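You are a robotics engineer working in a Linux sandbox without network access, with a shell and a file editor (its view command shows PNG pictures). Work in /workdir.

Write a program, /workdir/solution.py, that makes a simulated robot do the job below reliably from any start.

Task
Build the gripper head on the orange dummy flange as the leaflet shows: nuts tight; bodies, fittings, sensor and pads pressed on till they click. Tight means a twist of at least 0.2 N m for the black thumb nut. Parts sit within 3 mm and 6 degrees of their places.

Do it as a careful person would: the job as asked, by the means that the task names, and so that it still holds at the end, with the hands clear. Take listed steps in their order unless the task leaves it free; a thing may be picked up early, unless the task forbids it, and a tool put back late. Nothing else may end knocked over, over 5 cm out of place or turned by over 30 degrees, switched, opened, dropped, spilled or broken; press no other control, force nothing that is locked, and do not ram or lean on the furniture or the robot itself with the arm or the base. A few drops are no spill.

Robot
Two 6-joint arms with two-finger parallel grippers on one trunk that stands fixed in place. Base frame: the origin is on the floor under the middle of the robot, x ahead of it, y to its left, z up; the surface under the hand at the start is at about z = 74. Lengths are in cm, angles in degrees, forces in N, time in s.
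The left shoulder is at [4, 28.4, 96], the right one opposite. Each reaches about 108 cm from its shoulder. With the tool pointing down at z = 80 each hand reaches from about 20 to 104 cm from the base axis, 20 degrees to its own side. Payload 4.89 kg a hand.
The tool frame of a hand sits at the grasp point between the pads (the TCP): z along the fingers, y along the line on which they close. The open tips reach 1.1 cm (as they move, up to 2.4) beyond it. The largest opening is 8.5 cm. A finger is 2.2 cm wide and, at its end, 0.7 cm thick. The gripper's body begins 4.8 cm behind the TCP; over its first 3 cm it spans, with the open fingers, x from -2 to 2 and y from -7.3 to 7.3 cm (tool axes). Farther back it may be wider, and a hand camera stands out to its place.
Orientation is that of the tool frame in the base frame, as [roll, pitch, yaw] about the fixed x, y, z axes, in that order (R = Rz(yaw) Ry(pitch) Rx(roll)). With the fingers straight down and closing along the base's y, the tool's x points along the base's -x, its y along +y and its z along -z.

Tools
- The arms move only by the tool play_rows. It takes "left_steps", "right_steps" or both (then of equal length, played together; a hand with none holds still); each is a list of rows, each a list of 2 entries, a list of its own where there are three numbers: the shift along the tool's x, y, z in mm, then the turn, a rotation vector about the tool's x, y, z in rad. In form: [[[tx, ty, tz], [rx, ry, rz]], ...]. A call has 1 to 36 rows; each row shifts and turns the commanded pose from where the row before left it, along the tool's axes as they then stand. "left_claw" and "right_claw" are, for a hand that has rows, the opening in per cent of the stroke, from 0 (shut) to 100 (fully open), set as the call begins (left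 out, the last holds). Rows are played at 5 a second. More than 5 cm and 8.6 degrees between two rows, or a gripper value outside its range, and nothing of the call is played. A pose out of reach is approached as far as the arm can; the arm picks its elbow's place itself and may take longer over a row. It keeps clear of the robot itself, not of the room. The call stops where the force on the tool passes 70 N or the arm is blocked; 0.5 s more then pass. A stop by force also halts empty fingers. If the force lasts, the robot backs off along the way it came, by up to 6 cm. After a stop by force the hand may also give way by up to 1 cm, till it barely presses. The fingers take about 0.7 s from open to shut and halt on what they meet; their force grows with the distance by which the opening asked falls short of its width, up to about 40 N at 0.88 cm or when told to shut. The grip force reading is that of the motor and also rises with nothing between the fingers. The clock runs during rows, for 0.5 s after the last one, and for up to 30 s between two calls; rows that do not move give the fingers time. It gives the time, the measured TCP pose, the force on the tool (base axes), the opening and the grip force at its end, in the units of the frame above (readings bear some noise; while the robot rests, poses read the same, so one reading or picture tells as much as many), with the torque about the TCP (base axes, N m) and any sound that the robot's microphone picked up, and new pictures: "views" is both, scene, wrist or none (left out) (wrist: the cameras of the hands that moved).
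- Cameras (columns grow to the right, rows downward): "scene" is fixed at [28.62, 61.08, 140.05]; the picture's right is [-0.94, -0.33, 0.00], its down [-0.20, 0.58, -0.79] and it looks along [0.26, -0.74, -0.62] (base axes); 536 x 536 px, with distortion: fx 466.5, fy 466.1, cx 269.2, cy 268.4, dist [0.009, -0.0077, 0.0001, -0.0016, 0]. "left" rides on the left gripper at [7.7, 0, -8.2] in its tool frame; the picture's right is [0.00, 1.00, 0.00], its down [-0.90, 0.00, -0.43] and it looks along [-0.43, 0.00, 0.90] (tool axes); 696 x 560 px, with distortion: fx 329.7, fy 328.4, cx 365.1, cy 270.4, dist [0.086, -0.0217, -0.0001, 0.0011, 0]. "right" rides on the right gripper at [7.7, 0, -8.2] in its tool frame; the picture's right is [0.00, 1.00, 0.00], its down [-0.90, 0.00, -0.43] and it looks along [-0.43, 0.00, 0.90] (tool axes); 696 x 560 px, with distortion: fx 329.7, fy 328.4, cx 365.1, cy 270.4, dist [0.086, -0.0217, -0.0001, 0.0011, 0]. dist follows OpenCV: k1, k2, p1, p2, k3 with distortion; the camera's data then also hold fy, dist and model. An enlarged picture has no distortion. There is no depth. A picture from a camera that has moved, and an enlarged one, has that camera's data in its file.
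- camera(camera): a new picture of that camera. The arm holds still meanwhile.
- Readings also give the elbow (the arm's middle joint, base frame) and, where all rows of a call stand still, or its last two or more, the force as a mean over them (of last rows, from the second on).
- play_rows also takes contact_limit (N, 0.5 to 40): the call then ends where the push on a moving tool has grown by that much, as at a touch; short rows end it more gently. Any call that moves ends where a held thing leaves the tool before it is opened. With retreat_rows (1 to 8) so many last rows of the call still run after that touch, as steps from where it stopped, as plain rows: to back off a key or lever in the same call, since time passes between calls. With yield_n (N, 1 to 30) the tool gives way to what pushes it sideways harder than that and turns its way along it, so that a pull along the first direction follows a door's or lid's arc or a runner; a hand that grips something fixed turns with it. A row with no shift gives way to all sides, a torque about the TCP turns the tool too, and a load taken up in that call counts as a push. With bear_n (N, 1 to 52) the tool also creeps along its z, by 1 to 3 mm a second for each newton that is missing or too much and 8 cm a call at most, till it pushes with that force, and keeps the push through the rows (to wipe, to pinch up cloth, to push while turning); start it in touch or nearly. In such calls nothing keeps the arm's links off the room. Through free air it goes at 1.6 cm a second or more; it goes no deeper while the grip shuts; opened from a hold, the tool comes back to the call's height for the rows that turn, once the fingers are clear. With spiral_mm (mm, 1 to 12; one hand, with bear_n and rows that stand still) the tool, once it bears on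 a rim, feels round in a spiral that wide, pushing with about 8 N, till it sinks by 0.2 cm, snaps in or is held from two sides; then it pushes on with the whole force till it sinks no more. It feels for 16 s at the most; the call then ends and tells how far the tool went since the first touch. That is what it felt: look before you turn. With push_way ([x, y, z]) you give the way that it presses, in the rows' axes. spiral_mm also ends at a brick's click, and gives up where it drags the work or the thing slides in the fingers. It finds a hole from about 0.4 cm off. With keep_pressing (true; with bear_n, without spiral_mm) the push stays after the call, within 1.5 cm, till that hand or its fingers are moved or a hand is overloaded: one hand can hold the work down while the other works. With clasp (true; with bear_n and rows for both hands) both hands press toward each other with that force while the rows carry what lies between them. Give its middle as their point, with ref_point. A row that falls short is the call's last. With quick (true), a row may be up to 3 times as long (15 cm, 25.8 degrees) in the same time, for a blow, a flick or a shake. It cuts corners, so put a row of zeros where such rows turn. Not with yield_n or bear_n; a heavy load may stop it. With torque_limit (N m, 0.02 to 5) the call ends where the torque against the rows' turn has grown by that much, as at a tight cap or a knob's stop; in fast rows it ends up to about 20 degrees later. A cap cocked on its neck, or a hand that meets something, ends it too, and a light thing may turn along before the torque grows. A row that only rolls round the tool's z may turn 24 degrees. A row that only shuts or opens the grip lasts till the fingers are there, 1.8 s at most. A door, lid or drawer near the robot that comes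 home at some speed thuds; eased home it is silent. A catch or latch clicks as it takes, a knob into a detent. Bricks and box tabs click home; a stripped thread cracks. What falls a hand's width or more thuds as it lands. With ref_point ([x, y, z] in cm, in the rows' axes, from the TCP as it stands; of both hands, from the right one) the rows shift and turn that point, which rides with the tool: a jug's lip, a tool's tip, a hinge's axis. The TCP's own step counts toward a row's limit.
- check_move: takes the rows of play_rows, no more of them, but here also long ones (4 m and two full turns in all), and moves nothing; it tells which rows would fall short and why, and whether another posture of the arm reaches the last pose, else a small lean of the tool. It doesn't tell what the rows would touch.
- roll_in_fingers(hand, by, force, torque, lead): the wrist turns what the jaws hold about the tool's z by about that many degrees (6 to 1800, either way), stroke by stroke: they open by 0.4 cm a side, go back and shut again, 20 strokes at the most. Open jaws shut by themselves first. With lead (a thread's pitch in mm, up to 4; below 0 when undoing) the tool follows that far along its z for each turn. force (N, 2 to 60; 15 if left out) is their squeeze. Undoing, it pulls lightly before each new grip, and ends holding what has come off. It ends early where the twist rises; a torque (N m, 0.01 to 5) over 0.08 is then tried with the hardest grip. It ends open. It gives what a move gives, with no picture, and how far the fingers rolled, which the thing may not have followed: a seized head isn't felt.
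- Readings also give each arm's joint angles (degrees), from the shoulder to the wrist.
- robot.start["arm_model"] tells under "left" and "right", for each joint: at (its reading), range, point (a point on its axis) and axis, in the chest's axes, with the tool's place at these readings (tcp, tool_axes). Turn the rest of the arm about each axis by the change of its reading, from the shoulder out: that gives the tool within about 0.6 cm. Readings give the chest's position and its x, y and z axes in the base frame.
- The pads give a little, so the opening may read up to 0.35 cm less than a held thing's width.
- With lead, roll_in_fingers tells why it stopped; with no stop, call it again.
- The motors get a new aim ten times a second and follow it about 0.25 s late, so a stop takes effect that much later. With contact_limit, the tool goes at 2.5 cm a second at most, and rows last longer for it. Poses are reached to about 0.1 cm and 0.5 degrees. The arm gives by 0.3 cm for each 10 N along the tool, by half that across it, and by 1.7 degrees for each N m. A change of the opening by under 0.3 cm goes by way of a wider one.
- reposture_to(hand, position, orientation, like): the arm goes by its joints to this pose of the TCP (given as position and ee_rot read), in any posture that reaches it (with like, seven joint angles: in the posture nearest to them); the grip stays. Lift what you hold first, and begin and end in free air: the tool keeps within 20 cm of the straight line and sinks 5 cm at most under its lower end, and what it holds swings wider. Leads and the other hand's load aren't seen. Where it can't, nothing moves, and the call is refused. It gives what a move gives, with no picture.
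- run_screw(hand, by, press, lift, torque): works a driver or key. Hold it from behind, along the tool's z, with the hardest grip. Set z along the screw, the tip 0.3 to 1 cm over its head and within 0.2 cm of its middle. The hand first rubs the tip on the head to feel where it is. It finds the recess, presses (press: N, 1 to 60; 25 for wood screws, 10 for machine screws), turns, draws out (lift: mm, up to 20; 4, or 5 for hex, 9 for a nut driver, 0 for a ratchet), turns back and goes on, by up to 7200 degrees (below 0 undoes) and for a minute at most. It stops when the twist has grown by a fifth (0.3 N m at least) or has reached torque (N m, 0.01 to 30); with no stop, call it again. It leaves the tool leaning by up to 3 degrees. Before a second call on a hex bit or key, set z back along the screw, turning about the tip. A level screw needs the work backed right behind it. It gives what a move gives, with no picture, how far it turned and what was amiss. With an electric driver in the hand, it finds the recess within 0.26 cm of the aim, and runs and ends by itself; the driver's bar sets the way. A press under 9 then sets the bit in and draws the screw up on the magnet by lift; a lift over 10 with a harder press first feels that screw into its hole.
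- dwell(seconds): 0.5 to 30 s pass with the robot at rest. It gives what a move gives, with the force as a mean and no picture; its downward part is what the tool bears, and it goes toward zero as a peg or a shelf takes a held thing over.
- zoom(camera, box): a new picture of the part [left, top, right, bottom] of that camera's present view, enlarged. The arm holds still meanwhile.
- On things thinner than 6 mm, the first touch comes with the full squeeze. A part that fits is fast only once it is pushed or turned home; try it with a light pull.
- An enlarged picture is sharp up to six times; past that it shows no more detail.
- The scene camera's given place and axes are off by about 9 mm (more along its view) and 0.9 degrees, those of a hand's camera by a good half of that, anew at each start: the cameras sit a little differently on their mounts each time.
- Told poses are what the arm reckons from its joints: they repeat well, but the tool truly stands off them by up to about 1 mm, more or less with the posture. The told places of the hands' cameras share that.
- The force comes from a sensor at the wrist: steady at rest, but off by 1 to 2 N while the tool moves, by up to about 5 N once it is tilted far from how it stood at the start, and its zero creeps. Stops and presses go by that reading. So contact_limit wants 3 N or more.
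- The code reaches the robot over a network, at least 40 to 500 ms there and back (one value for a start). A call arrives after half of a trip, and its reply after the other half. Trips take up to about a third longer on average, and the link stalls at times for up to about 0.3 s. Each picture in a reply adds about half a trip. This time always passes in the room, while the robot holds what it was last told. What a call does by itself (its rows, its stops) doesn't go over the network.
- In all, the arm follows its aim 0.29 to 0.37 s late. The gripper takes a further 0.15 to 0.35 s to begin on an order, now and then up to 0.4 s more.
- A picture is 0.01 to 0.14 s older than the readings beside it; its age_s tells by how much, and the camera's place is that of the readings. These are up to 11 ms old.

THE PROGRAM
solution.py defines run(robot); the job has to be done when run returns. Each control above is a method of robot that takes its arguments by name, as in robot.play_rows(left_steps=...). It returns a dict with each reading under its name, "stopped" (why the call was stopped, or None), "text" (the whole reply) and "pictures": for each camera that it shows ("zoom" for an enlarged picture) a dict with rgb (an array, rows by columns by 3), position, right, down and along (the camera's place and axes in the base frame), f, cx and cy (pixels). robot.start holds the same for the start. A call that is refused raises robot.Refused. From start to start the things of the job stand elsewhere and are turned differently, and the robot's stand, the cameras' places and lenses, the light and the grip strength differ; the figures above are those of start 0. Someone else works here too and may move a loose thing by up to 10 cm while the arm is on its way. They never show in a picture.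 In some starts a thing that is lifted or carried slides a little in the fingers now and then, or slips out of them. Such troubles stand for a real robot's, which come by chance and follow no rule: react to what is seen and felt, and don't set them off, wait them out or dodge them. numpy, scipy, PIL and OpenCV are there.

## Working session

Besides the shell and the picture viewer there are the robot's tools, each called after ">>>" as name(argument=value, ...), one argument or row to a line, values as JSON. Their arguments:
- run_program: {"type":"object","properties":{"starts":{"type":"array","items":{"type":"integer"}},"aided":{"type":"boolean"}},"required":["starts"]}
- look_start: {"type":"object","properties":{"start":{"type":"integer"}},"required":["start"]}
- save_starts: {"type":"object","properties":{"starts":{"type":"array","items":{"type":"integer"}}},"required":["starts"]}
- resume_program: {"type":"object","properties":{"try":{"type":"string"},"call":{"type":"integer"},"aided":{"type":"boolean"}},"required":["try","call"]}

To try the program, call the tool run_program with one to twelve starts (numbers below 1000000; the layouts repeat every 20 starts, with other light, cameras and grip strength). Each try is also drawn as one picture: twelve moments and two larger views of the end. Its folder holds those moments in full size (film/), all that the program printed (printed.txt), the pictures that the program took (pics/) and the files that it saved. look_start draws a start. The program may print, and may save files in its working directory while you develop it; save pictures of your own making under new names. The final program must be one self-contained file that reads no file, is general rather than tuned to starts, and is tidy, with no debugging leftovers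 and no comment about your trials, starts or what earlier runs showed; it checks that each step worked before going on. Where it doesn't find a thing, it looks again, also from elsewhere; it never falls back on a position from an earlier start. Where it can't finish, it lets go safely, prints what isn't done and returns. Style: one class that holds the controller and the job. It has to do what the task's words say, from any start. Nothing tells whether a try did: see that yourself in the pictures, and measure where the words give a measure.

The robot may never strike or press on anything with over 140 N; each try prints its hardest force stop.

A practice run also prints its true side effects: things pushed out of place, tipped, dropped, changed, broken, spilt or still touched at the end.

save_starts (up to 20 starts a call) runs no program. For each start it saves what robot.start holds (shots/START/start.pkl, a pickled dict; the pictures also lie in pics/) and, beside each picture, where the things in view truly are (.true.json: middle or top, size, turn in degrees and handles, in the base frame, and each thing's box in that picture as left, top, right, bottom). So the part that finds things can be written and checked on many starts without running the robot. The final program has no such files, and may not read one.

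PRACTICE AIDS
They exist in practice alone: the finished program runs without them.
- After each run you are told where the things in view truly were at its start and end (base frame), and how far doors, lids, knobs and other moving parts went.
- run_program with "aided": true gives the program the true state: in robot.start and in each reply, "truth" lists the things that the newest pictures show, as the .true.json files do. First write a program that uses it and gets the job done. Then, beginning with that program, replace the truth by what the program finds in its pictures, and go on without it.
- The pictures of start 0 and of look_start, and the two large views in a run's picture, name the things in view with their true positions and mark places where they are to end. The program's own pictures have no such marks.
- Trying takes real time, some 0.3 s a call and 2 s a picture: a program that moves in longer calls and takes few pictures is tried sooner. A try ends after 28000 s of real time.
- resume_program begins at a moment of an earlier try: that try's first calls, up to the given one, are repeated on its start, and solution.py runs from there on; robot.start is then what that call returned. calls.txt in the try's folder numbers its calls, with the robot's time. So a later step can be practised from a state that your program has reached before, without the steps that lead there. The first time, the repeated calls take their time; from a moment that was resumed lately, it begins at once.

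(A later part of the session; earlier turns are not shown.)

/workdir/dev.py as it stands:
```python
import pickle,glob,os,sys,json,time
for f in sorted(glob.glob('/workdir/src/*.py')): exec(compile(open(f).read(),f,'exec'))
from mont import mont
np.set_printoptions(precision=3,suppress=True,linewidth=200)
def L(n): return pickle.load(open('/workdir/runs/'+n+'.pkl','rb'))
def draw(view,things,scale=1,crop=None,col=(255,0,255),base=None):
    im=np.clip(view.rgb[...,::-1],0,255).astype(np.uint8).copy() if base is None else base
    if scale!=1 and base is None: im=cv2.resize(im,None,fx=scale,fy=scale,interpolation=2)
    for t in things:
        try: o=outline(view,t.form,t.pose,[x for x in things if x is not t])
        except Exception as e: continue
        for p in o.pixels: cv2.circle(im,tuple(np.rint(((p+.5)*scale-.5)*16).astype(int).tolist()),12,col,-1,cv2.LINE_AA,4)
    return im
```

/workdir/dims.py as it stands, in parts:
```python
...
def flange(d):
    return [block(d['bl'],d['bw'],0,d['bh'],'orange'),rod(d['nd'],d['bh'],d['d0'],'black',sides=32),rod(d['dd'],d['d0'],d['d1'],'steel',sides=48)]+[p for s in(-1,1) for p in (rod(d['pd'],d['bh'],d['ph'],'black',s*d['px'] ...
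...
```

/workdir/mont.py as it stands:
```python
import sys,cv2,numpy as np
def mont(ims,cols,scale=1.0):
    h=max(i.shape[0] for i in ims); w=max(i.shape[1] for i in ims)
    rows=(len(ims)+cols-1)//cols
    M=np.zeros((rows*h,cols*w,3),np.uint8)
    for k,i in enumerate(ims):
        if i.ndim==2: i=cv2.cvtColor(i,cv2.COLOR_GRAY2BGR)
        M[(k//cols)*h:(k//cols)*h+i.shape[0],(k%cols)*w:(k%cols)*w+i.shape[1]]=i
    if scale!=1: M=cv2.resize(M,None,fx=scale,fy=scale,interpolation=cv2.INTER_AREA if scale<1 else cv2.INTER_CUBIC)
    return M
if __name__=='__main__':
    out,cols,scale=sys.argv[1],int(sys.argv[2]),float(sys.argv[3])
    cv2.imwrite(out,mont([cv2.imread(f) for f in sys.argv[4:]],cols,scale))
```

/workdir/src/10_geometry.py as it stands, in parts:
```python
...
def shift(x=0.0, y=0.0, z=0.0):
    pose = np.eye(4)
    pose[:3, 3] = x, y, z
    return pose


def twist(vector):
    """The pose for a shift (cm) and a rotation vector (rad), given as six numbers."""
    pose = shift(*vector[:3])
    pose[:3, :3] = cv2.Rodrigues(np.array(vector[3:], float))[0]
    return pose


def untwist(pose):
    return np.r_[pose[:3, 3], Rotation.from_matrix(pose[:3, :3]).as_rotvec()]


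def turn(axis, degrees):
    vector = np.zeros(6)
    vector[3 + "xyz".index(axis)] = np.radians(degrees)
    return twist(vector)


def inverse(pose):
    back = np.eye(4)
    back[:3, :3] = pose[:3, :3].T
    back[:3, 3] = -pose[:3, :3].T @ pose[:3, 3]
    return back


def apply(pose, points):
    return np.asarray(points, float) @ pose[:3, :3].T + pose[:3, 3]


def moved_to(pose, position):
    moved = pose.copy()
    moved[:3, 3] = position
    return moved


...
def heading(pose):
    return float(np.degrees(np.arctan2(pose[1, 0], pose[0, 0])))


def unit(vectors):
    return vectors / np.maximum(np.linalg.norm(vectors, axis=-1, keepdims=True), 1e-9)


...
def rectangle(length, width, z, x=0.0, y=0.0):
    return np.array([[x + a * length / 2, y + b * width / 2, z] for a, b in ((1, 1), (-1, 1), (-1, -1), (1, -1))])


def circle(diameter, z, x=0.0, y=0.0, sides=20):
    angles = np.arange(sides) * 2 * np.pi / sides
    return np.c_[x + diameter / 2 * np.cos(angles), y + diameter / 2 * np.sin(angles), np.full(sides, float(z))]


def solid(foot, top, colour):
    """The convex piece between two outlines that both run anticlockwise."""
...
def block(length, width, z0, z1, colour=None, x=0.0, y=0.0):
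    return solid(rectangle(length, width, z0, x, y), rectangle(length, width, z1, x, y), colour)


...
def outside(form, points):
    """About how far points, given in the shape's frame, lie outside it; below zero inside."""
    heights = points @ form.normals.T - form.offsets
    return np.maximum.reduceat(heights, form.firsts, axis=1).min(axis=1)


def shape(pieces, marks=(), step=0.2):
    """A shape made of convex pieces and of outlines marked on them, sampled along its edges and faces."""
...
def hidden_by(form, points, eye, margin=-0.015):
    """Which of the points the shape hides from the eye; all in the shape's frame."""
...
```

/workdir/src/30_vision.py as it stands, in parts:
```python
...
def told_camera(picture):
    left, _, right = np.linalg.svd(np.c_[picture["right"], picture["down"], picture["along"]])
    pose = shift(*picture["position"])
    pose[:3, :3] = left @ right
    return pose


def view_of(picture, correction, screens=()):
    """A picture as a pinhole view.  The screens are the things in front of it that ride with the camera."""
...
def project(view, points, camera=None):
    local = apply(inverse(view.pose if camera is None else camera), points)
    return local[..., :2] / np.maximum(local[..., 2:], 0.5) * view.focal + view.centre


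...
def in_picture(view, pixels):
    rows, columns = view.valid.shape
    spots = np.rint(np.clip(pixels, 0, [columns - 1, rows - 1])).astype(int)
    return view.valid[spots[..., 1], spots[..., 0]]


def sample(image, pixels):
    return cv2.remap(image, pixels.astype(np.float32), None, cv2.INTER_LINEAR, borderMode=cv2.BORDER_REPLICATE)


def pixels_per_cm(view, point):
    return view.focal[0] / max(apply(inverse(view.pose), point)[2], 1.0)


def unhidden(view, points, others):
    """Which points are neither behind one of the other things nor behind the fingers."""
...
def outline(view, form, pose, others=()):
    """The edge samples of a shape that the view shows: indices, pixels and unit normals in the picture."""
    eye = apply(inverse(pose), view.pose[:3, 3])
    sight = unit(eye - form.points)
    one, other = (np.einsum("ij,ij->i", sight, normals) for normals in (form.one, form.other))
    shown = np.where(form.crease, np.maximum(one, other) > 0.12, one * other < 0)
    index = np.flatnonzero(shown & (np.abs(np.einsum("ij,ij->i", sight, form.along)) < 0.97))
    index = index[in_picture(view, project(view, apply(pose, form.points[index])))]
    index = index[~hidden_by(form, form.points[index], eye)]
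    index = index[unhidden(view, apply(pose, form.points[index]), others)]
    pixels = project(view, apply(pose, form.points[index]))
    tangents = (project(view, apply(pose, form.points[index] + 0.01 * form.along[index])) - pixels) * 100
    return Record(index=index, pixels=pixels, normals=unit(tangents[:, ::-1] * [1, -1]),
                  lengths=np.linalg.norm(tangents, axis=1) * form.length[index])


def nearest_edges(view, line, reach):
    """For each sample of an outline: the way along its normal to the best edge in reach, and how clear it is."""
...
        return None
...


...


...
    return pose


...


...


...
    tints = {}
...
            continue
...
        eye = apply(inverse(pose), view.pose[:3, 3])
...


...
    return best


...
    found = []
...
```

View /workdir/v/a.png

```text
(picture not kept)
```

```bash
cd /workdir; cat > src/20_models.py <<'E'


# ---------------------------------------------------------------------------------- the bench and parts
# The bench frame lies on the mat under the flange's middle: x away from the robot, y along the flange.
# A part's frame lies in the middle of its underside, with z up as it is mounted.

MAT_LEVEL = 74.2
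MAT_THICKNESS = 0.2
MAT = (-25.4, 10.6, -42.0, 38.0)
TABLE = (-27.2, 32.8, -42.7, 100.0)
STUD, STUD_TOP, POST, PORT, SLOT = 2.8, 8.37, 12.2, 7.4, 1.6
DISC_TOP, PLATE_TOP, BEAM_TOP = 4.5, 5.3, 6.68
BOTH = (-1, 1)


def region(x0, x1, y0, y1, z0, z1):
    return block(x1 - x0, y1 - y0, z0, z1, None, (x0 + x1) / 2, (y0 + y1) / 2)


def pin(diameter, z0, z1, tip, x=0.0, y=0.0):
    return [rod(diameter, z0, z1 - 0.13, "steel", x, y, 12), rod(diameter, z1 - 0.13, z1, "steel", x, y, 12, tip)]


FLANGE = shape(
    [block(7.97, 30.94, 0, 0.87, "orange"), rod(5.24, 0.87, 3.61, "black", sides=28),
     rod(7.79, 3.61, DISC_TOP, "steel", sides=48)]
    + [rod(2.14, 0.87, 5.27, "black", y=side * POST) for side in BOTH]
    + [piece for side in BOTH for piece in pin(0.6, DISC_TOP, STUD_TOP, 0.4, y=side * STUD)],
    [circle(0.87, 1.0, a * 2.9, b * 14.3, 12) for a in BOTH for b in BOTH], 0.3)
RACKS = shape(
    [block(3.2, 14, 0, 1.5, None, -6, -27.5), block(3.6, 17, 0, 1.5, None, 3, -27.5)],
    [circle(0.9, 1.5, -6, -27.5 + 5 * k) for k in (-1, 0, 1)]
    + [rectangle(0.95, 1.74, 1.5, 3, -27.5 + 4.5 * k) for k in (-1.5, -0.5, 0.5, 1.5)], 0.4)
LEAFLET = shape([solid(rectangle(17, 40.8, -0.2, 19.9, -7.75), rectangle(0.5, 40.8, 25.5, 28.5, -7.75), None),
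                 region(11.4, 30.5, -28.2, 12.7, -0.2, 0.4)], step=2)
MACHINE = shape([region(-5.3, 20.5, 39.7, 70, -0.2, 12.5), region(-6.6, -5.3, 42, 54, 4.5, 8.5),
                 region(-1, 19, 42, 62.5, 12.5, 22.5), region(1, 19, 42, 48, 22.5, 38)], step=3)
WALL = shape([region(-120, 120, -80, -47.5, -74, 150)], step=60)
TABLE_TOP = shape([region(*TABLE, -8, -MAT_THICKNESS), region(*MAT, -MAT_THICKNESS, 0)], step=0.5)

FORMS = {
    "plate": shape([block(8.4, 4.8, 0, 0.8, "brown")], [circle(0.68, 0.8, side * STUD) for side in BOTH]),
    "beam": shape(
        [block(30, 3.62, 0, 1.38, "steel")]
        + [piece for side in BOTH for off in (-1.1, 1.1) for piece in pin(0.5, 1.38, 2.29, 0.3, side * POST + off)],
        [circle(0.67, 1.38, side * STUD) for side in BOTH] + [circle(0.79, 1.38, k * PORT) for k in (-1, 0, 1)], 0.25),
    "nut": shape([rod(1.6, 0, 0.45, "black"), rod(2.42, 0.45, 1.47, "black", sides=32)],
                 [circle(0.66, 1.47), circle(0.66, 0)[::-1]], 0.15),
    "body": shape([block(3.97, 5.38, 0, 2.98, "black")],
                  [rectangle(1.74, 0.93, 2.98, 0, side * SLOT) for side in BOTH], 0.17),
    "fitting": shape(
        [rod(0.8, 0, 1, "steel", sides=16), rod(1.72, 1, 1.58, "steel", sides=6), rod(1.36, 1.58, 2.26, "steel"),
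         rod(1.58, 2.26, 3.62, "blue"), rod(1.58, 3.62, 3.75, "blue", tip=1.34)], [circle(0.6, 3.75, sides=12)], 0.15),
    "sensor": shape(
        [rod(0.8, 0, 1, "steel", sides=16), rod(1.79, 1, 1.3, "steel", sides=6), rod(1.19, 1.3, 3.07, "steel"),
         rod(1.3, 3.07, 6.07, "yellow"), rod(1.3, 6.07, 6.17, "yellow", tip=1.12)], step=0.15),
    "jaw": shape(
        [block(1.6, 0.8, 0, 1.41, "steel"), block(2.2, 1.3, 1.41, 1.9, "steel"), block(1.6, 0.8, 1.9, 4.42, "steel"),
         solid(rectangle(1.6, 0.8, 4.42), rectangle(1.37, 0.57, 4.55), "steel")], step=0.15),
    "pad": shape([block(2.26, 1.48, 0, 2.12, "orange")], [rectangle(1.7, 0.9, 0)[::-1]], 0.15),
}


# ------------------------------------------------------------------------------------ the hand and arm

STROKE = 8.5
TOOL_DOWN = turn("y", 180)
CAMERA_MOUNT = shift(7.7, 0, -8.1) @ turn("z", 90) @ turn("x", -25.5)


def tip_reach(gap):
    """How far the finger tips stand beyond the TCP at an opening; the fingers swing on links."""
    return float(np.sqrt(5.75 ** 2 - (gap / 2 - 0.57) ** 2) - 3.3)


def hand_shape(gap):
    """The hand as its own camera sees it, a little larger than it is."""
    tip, pieces = tip_reach(gap), [block(5, 15, -12, -5.8)]
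    for side in BOTH:
        inner = gap / 2 - 0.06
        pieces += [solid(rectangle(2.5, 2.0, tip - 4, 0, side * (inner + 1.0)),
                         rectangle(2.5, 1.1, tip + 0.15, 0, side * (inner + 0.55)), None),
                   block(4.2, 4.2, -9, tip - 3.7, y=side * (inner + 1.8))]
    return shape(pieces, step=5)


def hand_balls(gap):
    """The hand as balls (x, y, z, radius) in the tool frame; the pads are points on their faces."""
    tip, half = tip_reach(gap), gap / 2
    finger = [(x, half + y, tip - z, 0) for x in np.linspace(-1.1, 1.1, 5) for y in (0, 0.75)
              for z in (0, 0.5, 1.1, 1.8, 2.7, 3.6)]
    finger += [(x, half + y, tip - z, 0.6) for x in (-0.4, 0.4) for y, z in ((0.65, 2.2), (0.8, 3.2))]
    finger += [(x, half + y, tip - z, 0.75) for x in (-1.25, 0, 1.25) for y, z in ((0.8, 4.5), (1.7, 4.7), (2.5, 5.1))]
    finger += [(x, half / 2 + 1, tip / 2 - 6.1, 1) for x in (-1, 1)]
    finger += [(0, half / 2 + 4.2, tip - 7.3, 1.4), (0, 5.8, 1.8 * tip - 10.7, 1.4), (0, 2.5, -8.6, 2.5)]
    body = [(0, 0, -10.3, 4.1), (0, 0, -13.5, 4.4), (0, 0, -17, 4.4), (0, 0, -21, 4.4), (0, 0, -26.2, 4.4),
            (8.3, 0, -9.4, 2.4), (5.5, 0, -11, 1.6)]
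    return np.vstack([finger, np.array(finger) * [1, -1, 1, 1], body])


def arm_of(start, hand):
    """The lengths of an arm, from the robot's model of it."""
    model = start["arm_model"][hand]
    points = np.array(model["point"]) @ np.array(start["chest axes"]) + start["chest position"]
    across = np.array(model["axis"][1]) @ np.array(start["chest axes"])
    offsets = (points - points[0]) @ across
    flat = points - offsets[:, None] * across
    tcp = np.array(model["tcp"]) @ np.array(start["chest axes"]) + start["chest position"]
    pointing = np.array(model["tool_axes"])[2] @ np.array(start["chest axes"])
    length = abs((tcp - points[5]) @ pointing)
    return Record(base=points[0], upper=np.linalg.norm(flat[3] - flat[0]), fore=np.linalg.norm(flat[4] - flat[3]),
                  shoulder=offsets[1], offset=offsets[5], hand=length,
                  wrist=np.linalg.norm(tcp - length * pointing - points[5]))


def postures(arm, tools):
    """For a stack of tool poses: whether the arm reaches them, its links as balls, and the wrist's angles."""
    pointing = tools[:, :3, 2]
    centre = tools[:, :3, 3] - arm.hand * pointing
    offset = centre - arm.base
    radius = np.maximum(np.hypot(offset[:, 0], offset[:, 1]), 20)
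    swing = np.arctan2(offset[:, 1], offset[:, 0]) - np.arcsin(arm.offset / radius)
    ahead = np.c_[np.cos(swing), np.sin(swing), 0 * swing]
    across = np.cross(UP, ahead)
    link = unit(np.cross(pointing, across))
    wrist = centre - arm.wrist * link - arm.offset * across
    out, up = np.einsum("ij,ij->i", wrist - arm.base, ahead), wrist[:, 2] - arm.base[2]
    cosine = (out ** 2 + up ** 2 - arm.upper ** 2 - arm.fore ** 2) / (2 * arm.upper * arm.fore)
    bend = np.arccos(np.clip(cosine, -1, 1))
    rise = np.arctan2(up, out) + np.arctan2(arm.fore * np.sin(bend), arm.upper + arm.fore * np.cos(bend))
    elbow = arm.base + arm.upper * (np.cos(rise)[:, None] * ahead + np.sin(rise)[:, None] * UP)
    spin = np.degrees(np.arctan2(-np.einsum("ij,ij->i", tools[:, :3, 1], link),
                                 -np.einsum("ij,ij->i", tools[:, :3, 0], link)))
    reached = ((bend > np.radians(16)) & (bend < np.radians(153)) & (np.abs(spin) < 168) & (out > 8)
               & (np.abs(np.einsum("ij,ij->i", pointing, across)) < 0.88) & (rise < np.radians(175)))
    inward = np.sign(arm.offset) * across
    links = [(elbow + (wrist - elbow) * t, 4.0) for t in np.linspace(0, 1, 9)]
    links += [(wrist + k * inward, 4.2) for k in (-2, 3, 8, 12.5)]
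    links += [(centre - k * link, 4.2) for k in (0, 4, 8, 12)]
    links += [(elbow + k * inward, 5.8) for k in (2, 8, 14)]
    links += [(arm.base + arm.shoulder * across + (elbow - arm.base) * t, 5.5) for t in np.linspace(0, 0.9, 7)]
    balls = np.stack([np.c_[place, np.full(len(tools), size)] for place, size in links], axis=1)
    return Record(reached=reached, balls=balls, spin=spin, swing=np.degrees(swing), bend=np.degrees(bend))


def carried(tools, balls):
    """Balls given in the tool frame, placed at each of the tool poses."""
    centres = balls[:, :3] @ tools[:, :3, :3].transpose(0, 2, 1) + tools[:, None, :3, 3]
    return np.concatenate([centres, np.broadcast_to(balls[:, 3:], centres.shape[:2] + (1,))], axis=2)


def clearance(balls, things, most=3.0):
    """For each row of balls, how near it comes to any of the things."""
    flat = balls.reshape(-1, 4)
    free = np.full(len(flat), float(most))
    x, y, z, radius = np.ascontiguousarray(flat.T)
    reach = radius + most
    for thing in things:
        corners = apply(thing.pose, thing.form.corners)
        low, high = corners.min(0), corners.max(0)
        near = np.flatnonzero((z - reach < high[2]) & (y + reach > low[1]) & (y - reach < high[1]))
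        near = near[(x[near] + reach[near] > low[0]) & (x[near] - reach[near] < high[0])]
        for chunk in np.array_split(near, 1 + len(near) // 20000) if len(near) else ():
            gaps = outside(thing.form, apply(inverse(thing.pose), flat[chunk, :3])) - radius[chunk]
            free[chunk] = np.minimum(free[chunk], gaps)
    return free.reshape(balls.shape[:-1]).min(axis=-1)


def tool_pose(position, yaw=0.0, tilt=(0.0, 0.0)):
    """The tool pointing down, turned by yaw and then tilted by a level rotation vector."""
    return twist([*position, *np.radians(tilt), 0]) @ turn("z", yaw) @ TOOL_DOWN


def tool_numbers(arm, tool):
    """Position, yaw and tilt of a tool pose; the yaw counts whole turns as the wrist does."""
    axis = np.cross(-UP, tool[:3, 2])
    tilt = unit(axis)[:2] * np.arccos(np.clip(-tool[2, 2], -1, 1))
    yaw = heading(inverse(twist([0, 0, 0, *tilt, 0])) @ tool @ TOOL_DOWN)
    posture = postures(arm, tool[None])
    yaw += 360 * round((posture.swing[0] + posture.spin[0] - yaw) / 360)
    return np.r_[tool[:3, 3], yaw, np.degrees(tilt)]


def sweep(start, end, step=1.5, degrees=5.0):
    """The tool poses on the way between two sets of tool numbers, the first left out."""
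    way = end - start
    count = int(np.ceil(max(np.linalg.norm(way[:3]) / step, np.linalg.norm(way[3:]) / degrees, 1)))
    return np.array([tool_pose(q[:3], q[3], q[4:]) for q in start + way * np.arange(1, count + 1)[:, None] / count])
E
cat >> src/30_vision.py <<'E'


def edge_equations(view, form, pose, reach, others):
    """How a shape's edges miss those in a view, and how that changes as each edge point moves in the room."""
    line = outline(view, form, pose, others)
    if len(line.index) < 8:
        return None
    points = apply(pose, form.points[line.index])
    scale = pixels_per_cm(view, points.mean(axis=0))
    pixels = float(np.clip(reach * scale, 2.5, 45))
    misses, clearness = nearest_edges(view, line, pixels)
    local = apply(inverse(view.pose), points)
    slope = line.normals * view.focal / local[:, 2:]
    slope = np.c_[slope, -np.einsum("ij,ij->i", slope, local[:, :2]) / local[:, 2]] @ view.pose[:3, :3].T
    noise = 0.7 + 0.015 * scale
    weights = clearness / (1 + (3 * misses / pixels) ** 2) / noise ** 2 * np.minimum(line.lengths / scale / 0.5, 1)
    return Record(points=points, slope=slope, misses=misses, weights=weights)


def leverage(equations, frame):
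    """How the misses change with a twist of the edge points about a frame."""
    slope = equations.slope @ frame[:3, :3]
    return np.c_[slope, np.cross(apply(inverse(frame), equations.points), slope)]


def stiffness(spread):
    return 1 / np.r_[spread[:3], np.radians(spread[3:])] ** 2


def fit(views, form, pose, spread, reaches, others=(), frame=None):
    """Moves a shape onto its edges in the views.  The spread says how far it may be off, in the frame's axes."""
    if frame is None:
        frame = shift(*apply(pose, form.middle))
    local, offset = inverse(frame) @ pose, np.zeros(6)
    for reach in reaches:
        matrix, pull = np.diag(stiffness(spread)), -stiffness(spread) * offset
        for view in views:
            equations = edge_equations(view, form, pose, reach, others)
            if equations:
                lever = leverage(equations, frame)
                matrix += lever.T @ (lever * equations.weights[:, None])
                pull += lever.T @ (equations.weights * equations.misses)
        offset += np.linalg.solve(matrix, pull)
        pose = frame @ twist(offset) @ local
    return pose


def calibrate(views, bench, correction):
    """Finds both the bench and how a camera truly sits on its hand, from views of the flange."""
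    prior = np.r_[stiffness([3, 3, 0.04, 0.02, 0.02, 5]), stiffness([0.6, 0.6, 0.6, 0.8, 0.8, 0.8])]
    start, offset = moved_to(bench, [*bench[:2, 3], MAT_LEVEL]), np.r_[np.zeros(6), untwist(correction)]
    for reach in (1.0, 1.0, 0.7, 0.7, 0.5, 0.5, 0.3, 0.3, 0.2, 0.15, 0.1, 0.1, 0.1):
        matrix, pull = np.diag(prior), -prior * offset
        for view in views:
            view.pose = view.told @ correction
            equations = edge_equations(view, FLANGE, bench, reach, ())
            if equations:
                lever = np.c_[leverage(equations, bench), -leverage(equations, view.pose)]
                matrix += lever.T @ (lever * equations.weights[:, None])
                pull += lever.T @ (equations.weights * equations.misses)
        offset += np.linalg.solve(matrix, pull)
        bench, correction = start @ twist(offset[:6]), twist(offset[6:])
    for view in views:
        view.pose = view.told @ correction
    return bench, correction


def tint(rgb, colour):
    """How well pixels agree with a colour name, from 0 to 1, whatever the light."""
    red, green, blue = np.moveaxis(np.log(rgb + 12), -1, 0)
    signs = {"orange": np.minimum((red - green - 0.14) / 0.1, (red - blue - 0.32) / 0.15),
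             "blue": (blue - red - 0.5) / 0.2,
             "yellow": np.minimum((green - blue - 0.25) / 0.15, (green - red + 0.25) / 0.1)}
    signs["brown"] = signs["orange"]
    return np.clip(signs[colour] if colour in signs else 1 - np.max(list(signs.values()), axis=0), 0, 1)


def agreement(views, form, pose, others=()):
    """What share of a shape's edges the views show where they should be, and what share of its colours."""
    found = expected = 0.0
    tints = {}
    for view in views:
        line = outline(view, form, pose, others)
        if len(line.index) < 8:
            continue
        scale = pixels_per_cm(view, apply(pose, form.points[line.index]).mean(axis=0))
        slack = 1.0 + 0.025 * scale
        misses, clearness = nearest_edges(view, line, 1.5 * slack)
        found += np.sum(line.lengths * np.sqrt(clearness) * np.exp(-(misses / slack) ** 4)) / scale
        expected += line.lengths.sum() / scale
        eye = apply(inverse(pose), view.pose[:3, 3])
        index = np.flatnonzero(np.einsum("ij,ij->i", unit(eye - form.skin), form.skin_normals) > 0.25)
        points = apply(pose, form.skin[index])
        pixels = project(view, points)
        seen = ~hidden_by(form, form.skin[index], eye) & in_picture(view, pixels) & unhidden(view, points, others)
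        for colour in set(form.skin_colours[index[seen]]):
            chosen = seen & (form.skin_colours[index] == colour)
            tints.setdefault(colour, []).extend(tint(sample(view.rgb, pixels[None, chosen])[0], colour))
    shares = {colour: np.mean(values) for colour, values in tints.items()}
    telling = set(form.skin_colours) - {"steel", "black"} or shares
    return Record(edges=found / max(expected, 2.0), length=found,
                  colours=min((shares.get(colour, 0.0) for colour in telling), default=0.0))


def ground_grid(frame, limits, cell, z):
    xs, ys = np.arange(limits[0], limits[1], cell), np.arange(limits[2], limits[3], cell)
    return apply(frame, np.stack(np.meshgrid(xs, ys, [z], indexing="ij"), axis=-1)[:, :, 0])


def best_rectangle(evidence, cell, length, width, yaws):
    """The cell and yaw at which a rectangle holds the most evidence and its rim the least, with that merit."""
    half = int(np.hypot(length, width) / 2 / cell) + 4
    x, y = np.mgrid[-half:half + 1, -half:half + 1] * cell
    best = (-np.inf, None, None)
    for yaw in yaws:
        cos, sin = np.cos(np.radians(yaw)), np.sin(np.radians(yaw))
        beyond = np.maximum(np.abs(x * cos + y * sin) - length / 2, np.abs(y * cos - x * sin) - width / 2)
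        inside = np.clip(0.5 - beyond / cell, 0, 1)
        rim = np.clip(3 - beyond / cell, 0, 1) - inside
        merits = cv2.filter2D(evidence.astype(np.float32), -1, inside / inside.sum() - 0.7 * rim / rim.sum(),
                              borderType=cv2.BORDER_CONSTANT)
        if merits.max() > best[0]:
            best = (float(merits.max()), np.unravel_index(merits.argmax(), merits.shape), yaw)
    return best


def find_flange(views):
    """The rough bench frame, from the view that shows the flange's orange base best; None if none shows it."""
    grid = ground_grid(np.eye(4), (15, 120, -70, 70), 0.5, MAT_LEVEL + 0.9)
    found = []
    for view in views:
        pixels = project(view, grid)
        orange = tint(sample(view.rgb, pixels), "orange") * in_picture(view, pixels)
        merit, cell, yaw = best_rectangle(orange, 0.5, 8, 31, range(-45, 46, 3))
        if merit > 0.25:
            guess = shift(*grid[cell][:2], MAT_LEVEL) @ turn("z", yaw)
            for slide in (0, -1.5, 1.5, -3, 3):
                pose = fit([view], FLANGE, guess @ shift(y=slide), [3, 3, 0.5, 0.5, 0.5, 5], (1.5, 1, 1, 0.6, 0.4, 0.3))
                match = agreement([view], FLANGE, pose)
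                found.append((match.length * match.edges, match.edges, pose))
    _, edges, pose = max(found, key=lambda entry: entry[0], default=(0, 0, None))
    return shift(*pose[:2, 3], MAT_LEVEL) @ turn("z", heading(pose)) if edges > 0.5 else None
E
cat > t_flange.py <<'E'
from dev import *
ims=[]; out={}
for s in range(20):
    d=pickle.load(open(f'shots/{s}/start.pkl','rb'))
    V={c:view_of(p,np.eye(4),[] if c=='scene' else [Record(form=hand_shape(8.5),pose=told_camera(p)@inverse(CAMERA_MOUNT))]) for c,p in d['pictures'].items()}
    t=time.time(); B=find_flange(list(V.values())); t=time.time()-t; out[s]=B
    txt=''
    for h in ('left','right'):
        arm=arm_of(d,h); T=shift(*d[h+'_position']); T[:3,:3]=Rotation.from_euler('xyz',d[h+'_ee_rot'],degrees=True).as_matrix()
        P=postures(arm,T[None]); txt+=f" {h} sw {P.swing[0]:.1f} bend {P.bend[0]:.1f} spin {P.spin[0]:.1f} {[d[h+'_joint angles'][i] for i in (0,3,6)]} clr {clearance(P.balls,[Record(form=f,pose=B) for f in (WALL,MACHINE)],20)[0]:.1f}"
    print(s,B[:2,3],round(heading(B),1),round(t,1),txt, (inverse(T)@V['right'].told)[:3,3])
    if s in(2,7,12,14,16,18): ims.append(draw(V['scene'],[Record(form=f,pose=B) for f in (FLANGE,RACKS,LEAFLET,MACHINE,shape([region(-120,-30,-47.1,-47,-74.2,-74)],step=4))]))
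print(arm)
pickle.dump(out,open('benches.pk','wb'))
cv2.imwrite('v/a.png',mont(ims,3,.9))
E
python3 t_flange.py
```

```text
0 [ 62.088 -12.194] -0.4 1.2  left sw -8.6 bend 79.6 spin 8.6 [8.5, 79.6, 8.5] clr 19.2 right sw -13.5 bend 85.3 spin 13.5 [-13.5, 85.3, -13.5] clr 0.2 [ 7.73  0.02 -8.11]
1 [ 72.217 -12.092] 0.2 1.3  left sw -13.4 bend 92.7 spin 13.4 [13.4, 92.8, 13.4] clr 17.3 right sw -4.8 bend 97.8 spin 4.8 [-4.8, 97.7, -4.8] clr 7.9 [ 7.63  0.04 -8.11]
2 [ 46.869 -12.185] 0.0 1.2  left sw -26.1 bend 75.9 spin 26.1 [26.1, 76.0, 26.1] clr 17.3 right sw -12.3 bend 115.4 spin 12.2 [-12.3, 115.4, -12.2] clr 6.3 [ 7.66   0.027 -8.12 ]
3 [ 66.888 -12.077] 0.2 1.3  left sw -14.9 bend 88.8 spin 14.9 [14.8, 88.7, 14.8] clr 19.1 right sw -5.0 bend 86.6 spin 5.0 [-5.0, 86.6, -5.0] clr 7.2 [ 7.67 -0.05 -8.11]
4 [ 68.85  -22.681] 0.6 1.3  left sw -32.7 bend 65.4 spin 32.7 [32.7, 65.5, 32.7] clr 16.9 right sw -25.8 bend 93.6 spin 25.7 [-25.9, 93.7, -25.8] clr 4.5 [ 7.64  -0.013 -8.1  ]
5 [ 71.948 -12.069] -0.5 1.1  left sw -15.4 bend 95.2 spin 15.4 [15.4, 95.2, 15.4] clr 14.9 right sw 3.9 bend 98.7 spin -3.9 [3.9, 98.7, 3.9] clr 12.7 [ 7.61  -0.006 -8.1  ]
6 [ 62.284 -11.674] -0.7 0.8  left sw -22.9 bend 83.5 spin 22.9 [22.9, 83.5, 22.9] clr 15.2 right sw -15.7 bend 101.4 spin 15.7 [-15.7, 101.4, -15.8] clr 1.6 [ 7.64 -0.02 -8.09]
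7 [ 71.298 -16.628] 0.1 0.8  left sw -19.1 bend 77.5 spin 19.1 [19.1, 77.5, 19.1] clr 9.7 right sw -4.6 bend 108.8 spin 4.6 [-4.6, 108.8, -4.6] clr 13.1 [ 7.7   0.07 -8.13]
8 [ 62.519 -21.329] 0.8 0.8  left sw -27.0 bend 82.6 spin 26.9 [27.0, 82.6, 27.0] clr 10.5 right sw -11.8 bend 99.2 spin 11.8 [-11.8, 99.3, -11.8] clr 13.9 [ 7.62  0.   -8.07]
9 [ 72.226 -12.844] -0.4 0.9  left sw -18.7 bend 88.2 spin 18.7 [18.7, 88.2, 18.7] clr 14.0 right sw -0.7 bend 102.6 spin 0.7 [-0.7, 102.6, -0.7] clr 11.5 [ 7.6  -0.03 -8.12]
10 [ 77.509 -10.731] 0.1 1.2  left sw -14.1 bend 94.3 spin 14.2 [14.1, 94.3, 14.1] clr 20.0 right sw -13.0 bend 91.2 spin 13.1 [-13.0, 91.1, -13.1] clr -0.4 [ 7.622 -0.027 -8.097]
11 [ 87.06  -11.174] 1.6 1.2  left sw -7.8 bend 92.9 spin 7.8 [7.8, 93.0, 7.8] clr 20.0 right sw -8.6 bend 83.4 spin 8.6 [-8.6, 83.4, -8.6] clr 3.9 [ 7.68   0.036 -8.1  ]
12 [ 57.202 -22.52 ] 0.4 0.9  left sw -36.0 bend 77.1 spin 36.0 [36.0, 77.0, 36.0] clr 18.6 right sw -30.1 bend 91.3 spin 30.1 [-30.1, 91.2, -30.1] clr 1.6 [ 7.756  0.02  -8.104]
13 [ 68.154 -12.384] -0.2 0.9  left sw -0.2 bend 90.1 spin 0.2 [0.2, 90.0, 0.2] clr 11.7 right sw 9.2 bend 94.4 spin -9.3 [9.2, 94.4, 9.3] clr 13.6 [ 7.76  -0.019 -8.08 ]
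14 [ 46.49  -12.362] 0.3 1.0  left sw -25.1 bend 84.3 spin 25.1 [25.1, 84.3, 25.1] clr 11.7 right sw -21.8 bend 117.9 spin 21.8 [-21.8, 117.9, -21.8] clr 0.9 [ 7.72  0.06 -8.1 ]
15 [ 62.301 -11.925] 0.1 1.2  left sw -22.8 bend 88.7 spin 22.8 [22.8, 88.7, 22.8] clr 10.8 right sw -8.0 bend 97.7 spin 7.9 [-8.0, 97.8, -8.0] clr 5.9 [ 7.65   0.007 -8.09 ]
16 [ 87.977 -11.881] -0.3 0.9  left sw -21.1 bend 89.1 spin 21.1 [21.1, 89.1, 21.1] clr 20.0 right sw -12.4 bend 109.9 spin 12.4 [-12.4, 109.9, -12.4] clr 4.0 [ 7.616  0.032 -7.983]
17 [ 67.089 -22.78 ] -0.5 1.0  left sw -21.1 bend 91.3 spin 21.1 [21.2, 91.3, 21.2] clr 10.4 right sw -12.8 bend 105.6 spin 12.8 [-12.8, 105.6, -12.8] clr 15.3 [ 7.64 -0.04 -8.11]
18 [ 76.637 -19.042] -0.9 1.0  left sw -26.0 bend 82.3 spin 26.0 [26.0, 82.3, 26.0] clr 17.8 right sw -24.0 bend 103.9 spin 24.0 [-24.0, 103.9, -24.0] clr 2.5 [ 7.75  0.01 -8.11]
19 [ 61.243 -17.156] -0.3 1.0  left sw -27.1 bend 75.2 spin 27.0 [27.0, 75.4, 27.0] clr 16.7 right sw -18.2 bend 99.3 spin 18.0 [-18.2, 99.3, -18.0] clr 3.4 [ 7.696  0.043 -8.123]
namespace(base=array([  5.992, -42.001,  95.99 ]), upper=np.float64(42.50076095228654), fore=np.float64(39.197316884854516), shoulder=np.float64(13.800082552003278), offset=np.float64(13.404166536166642), hand=np.float64(24.2036550005462), wrist=np.float64(9.997906915880762))
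```

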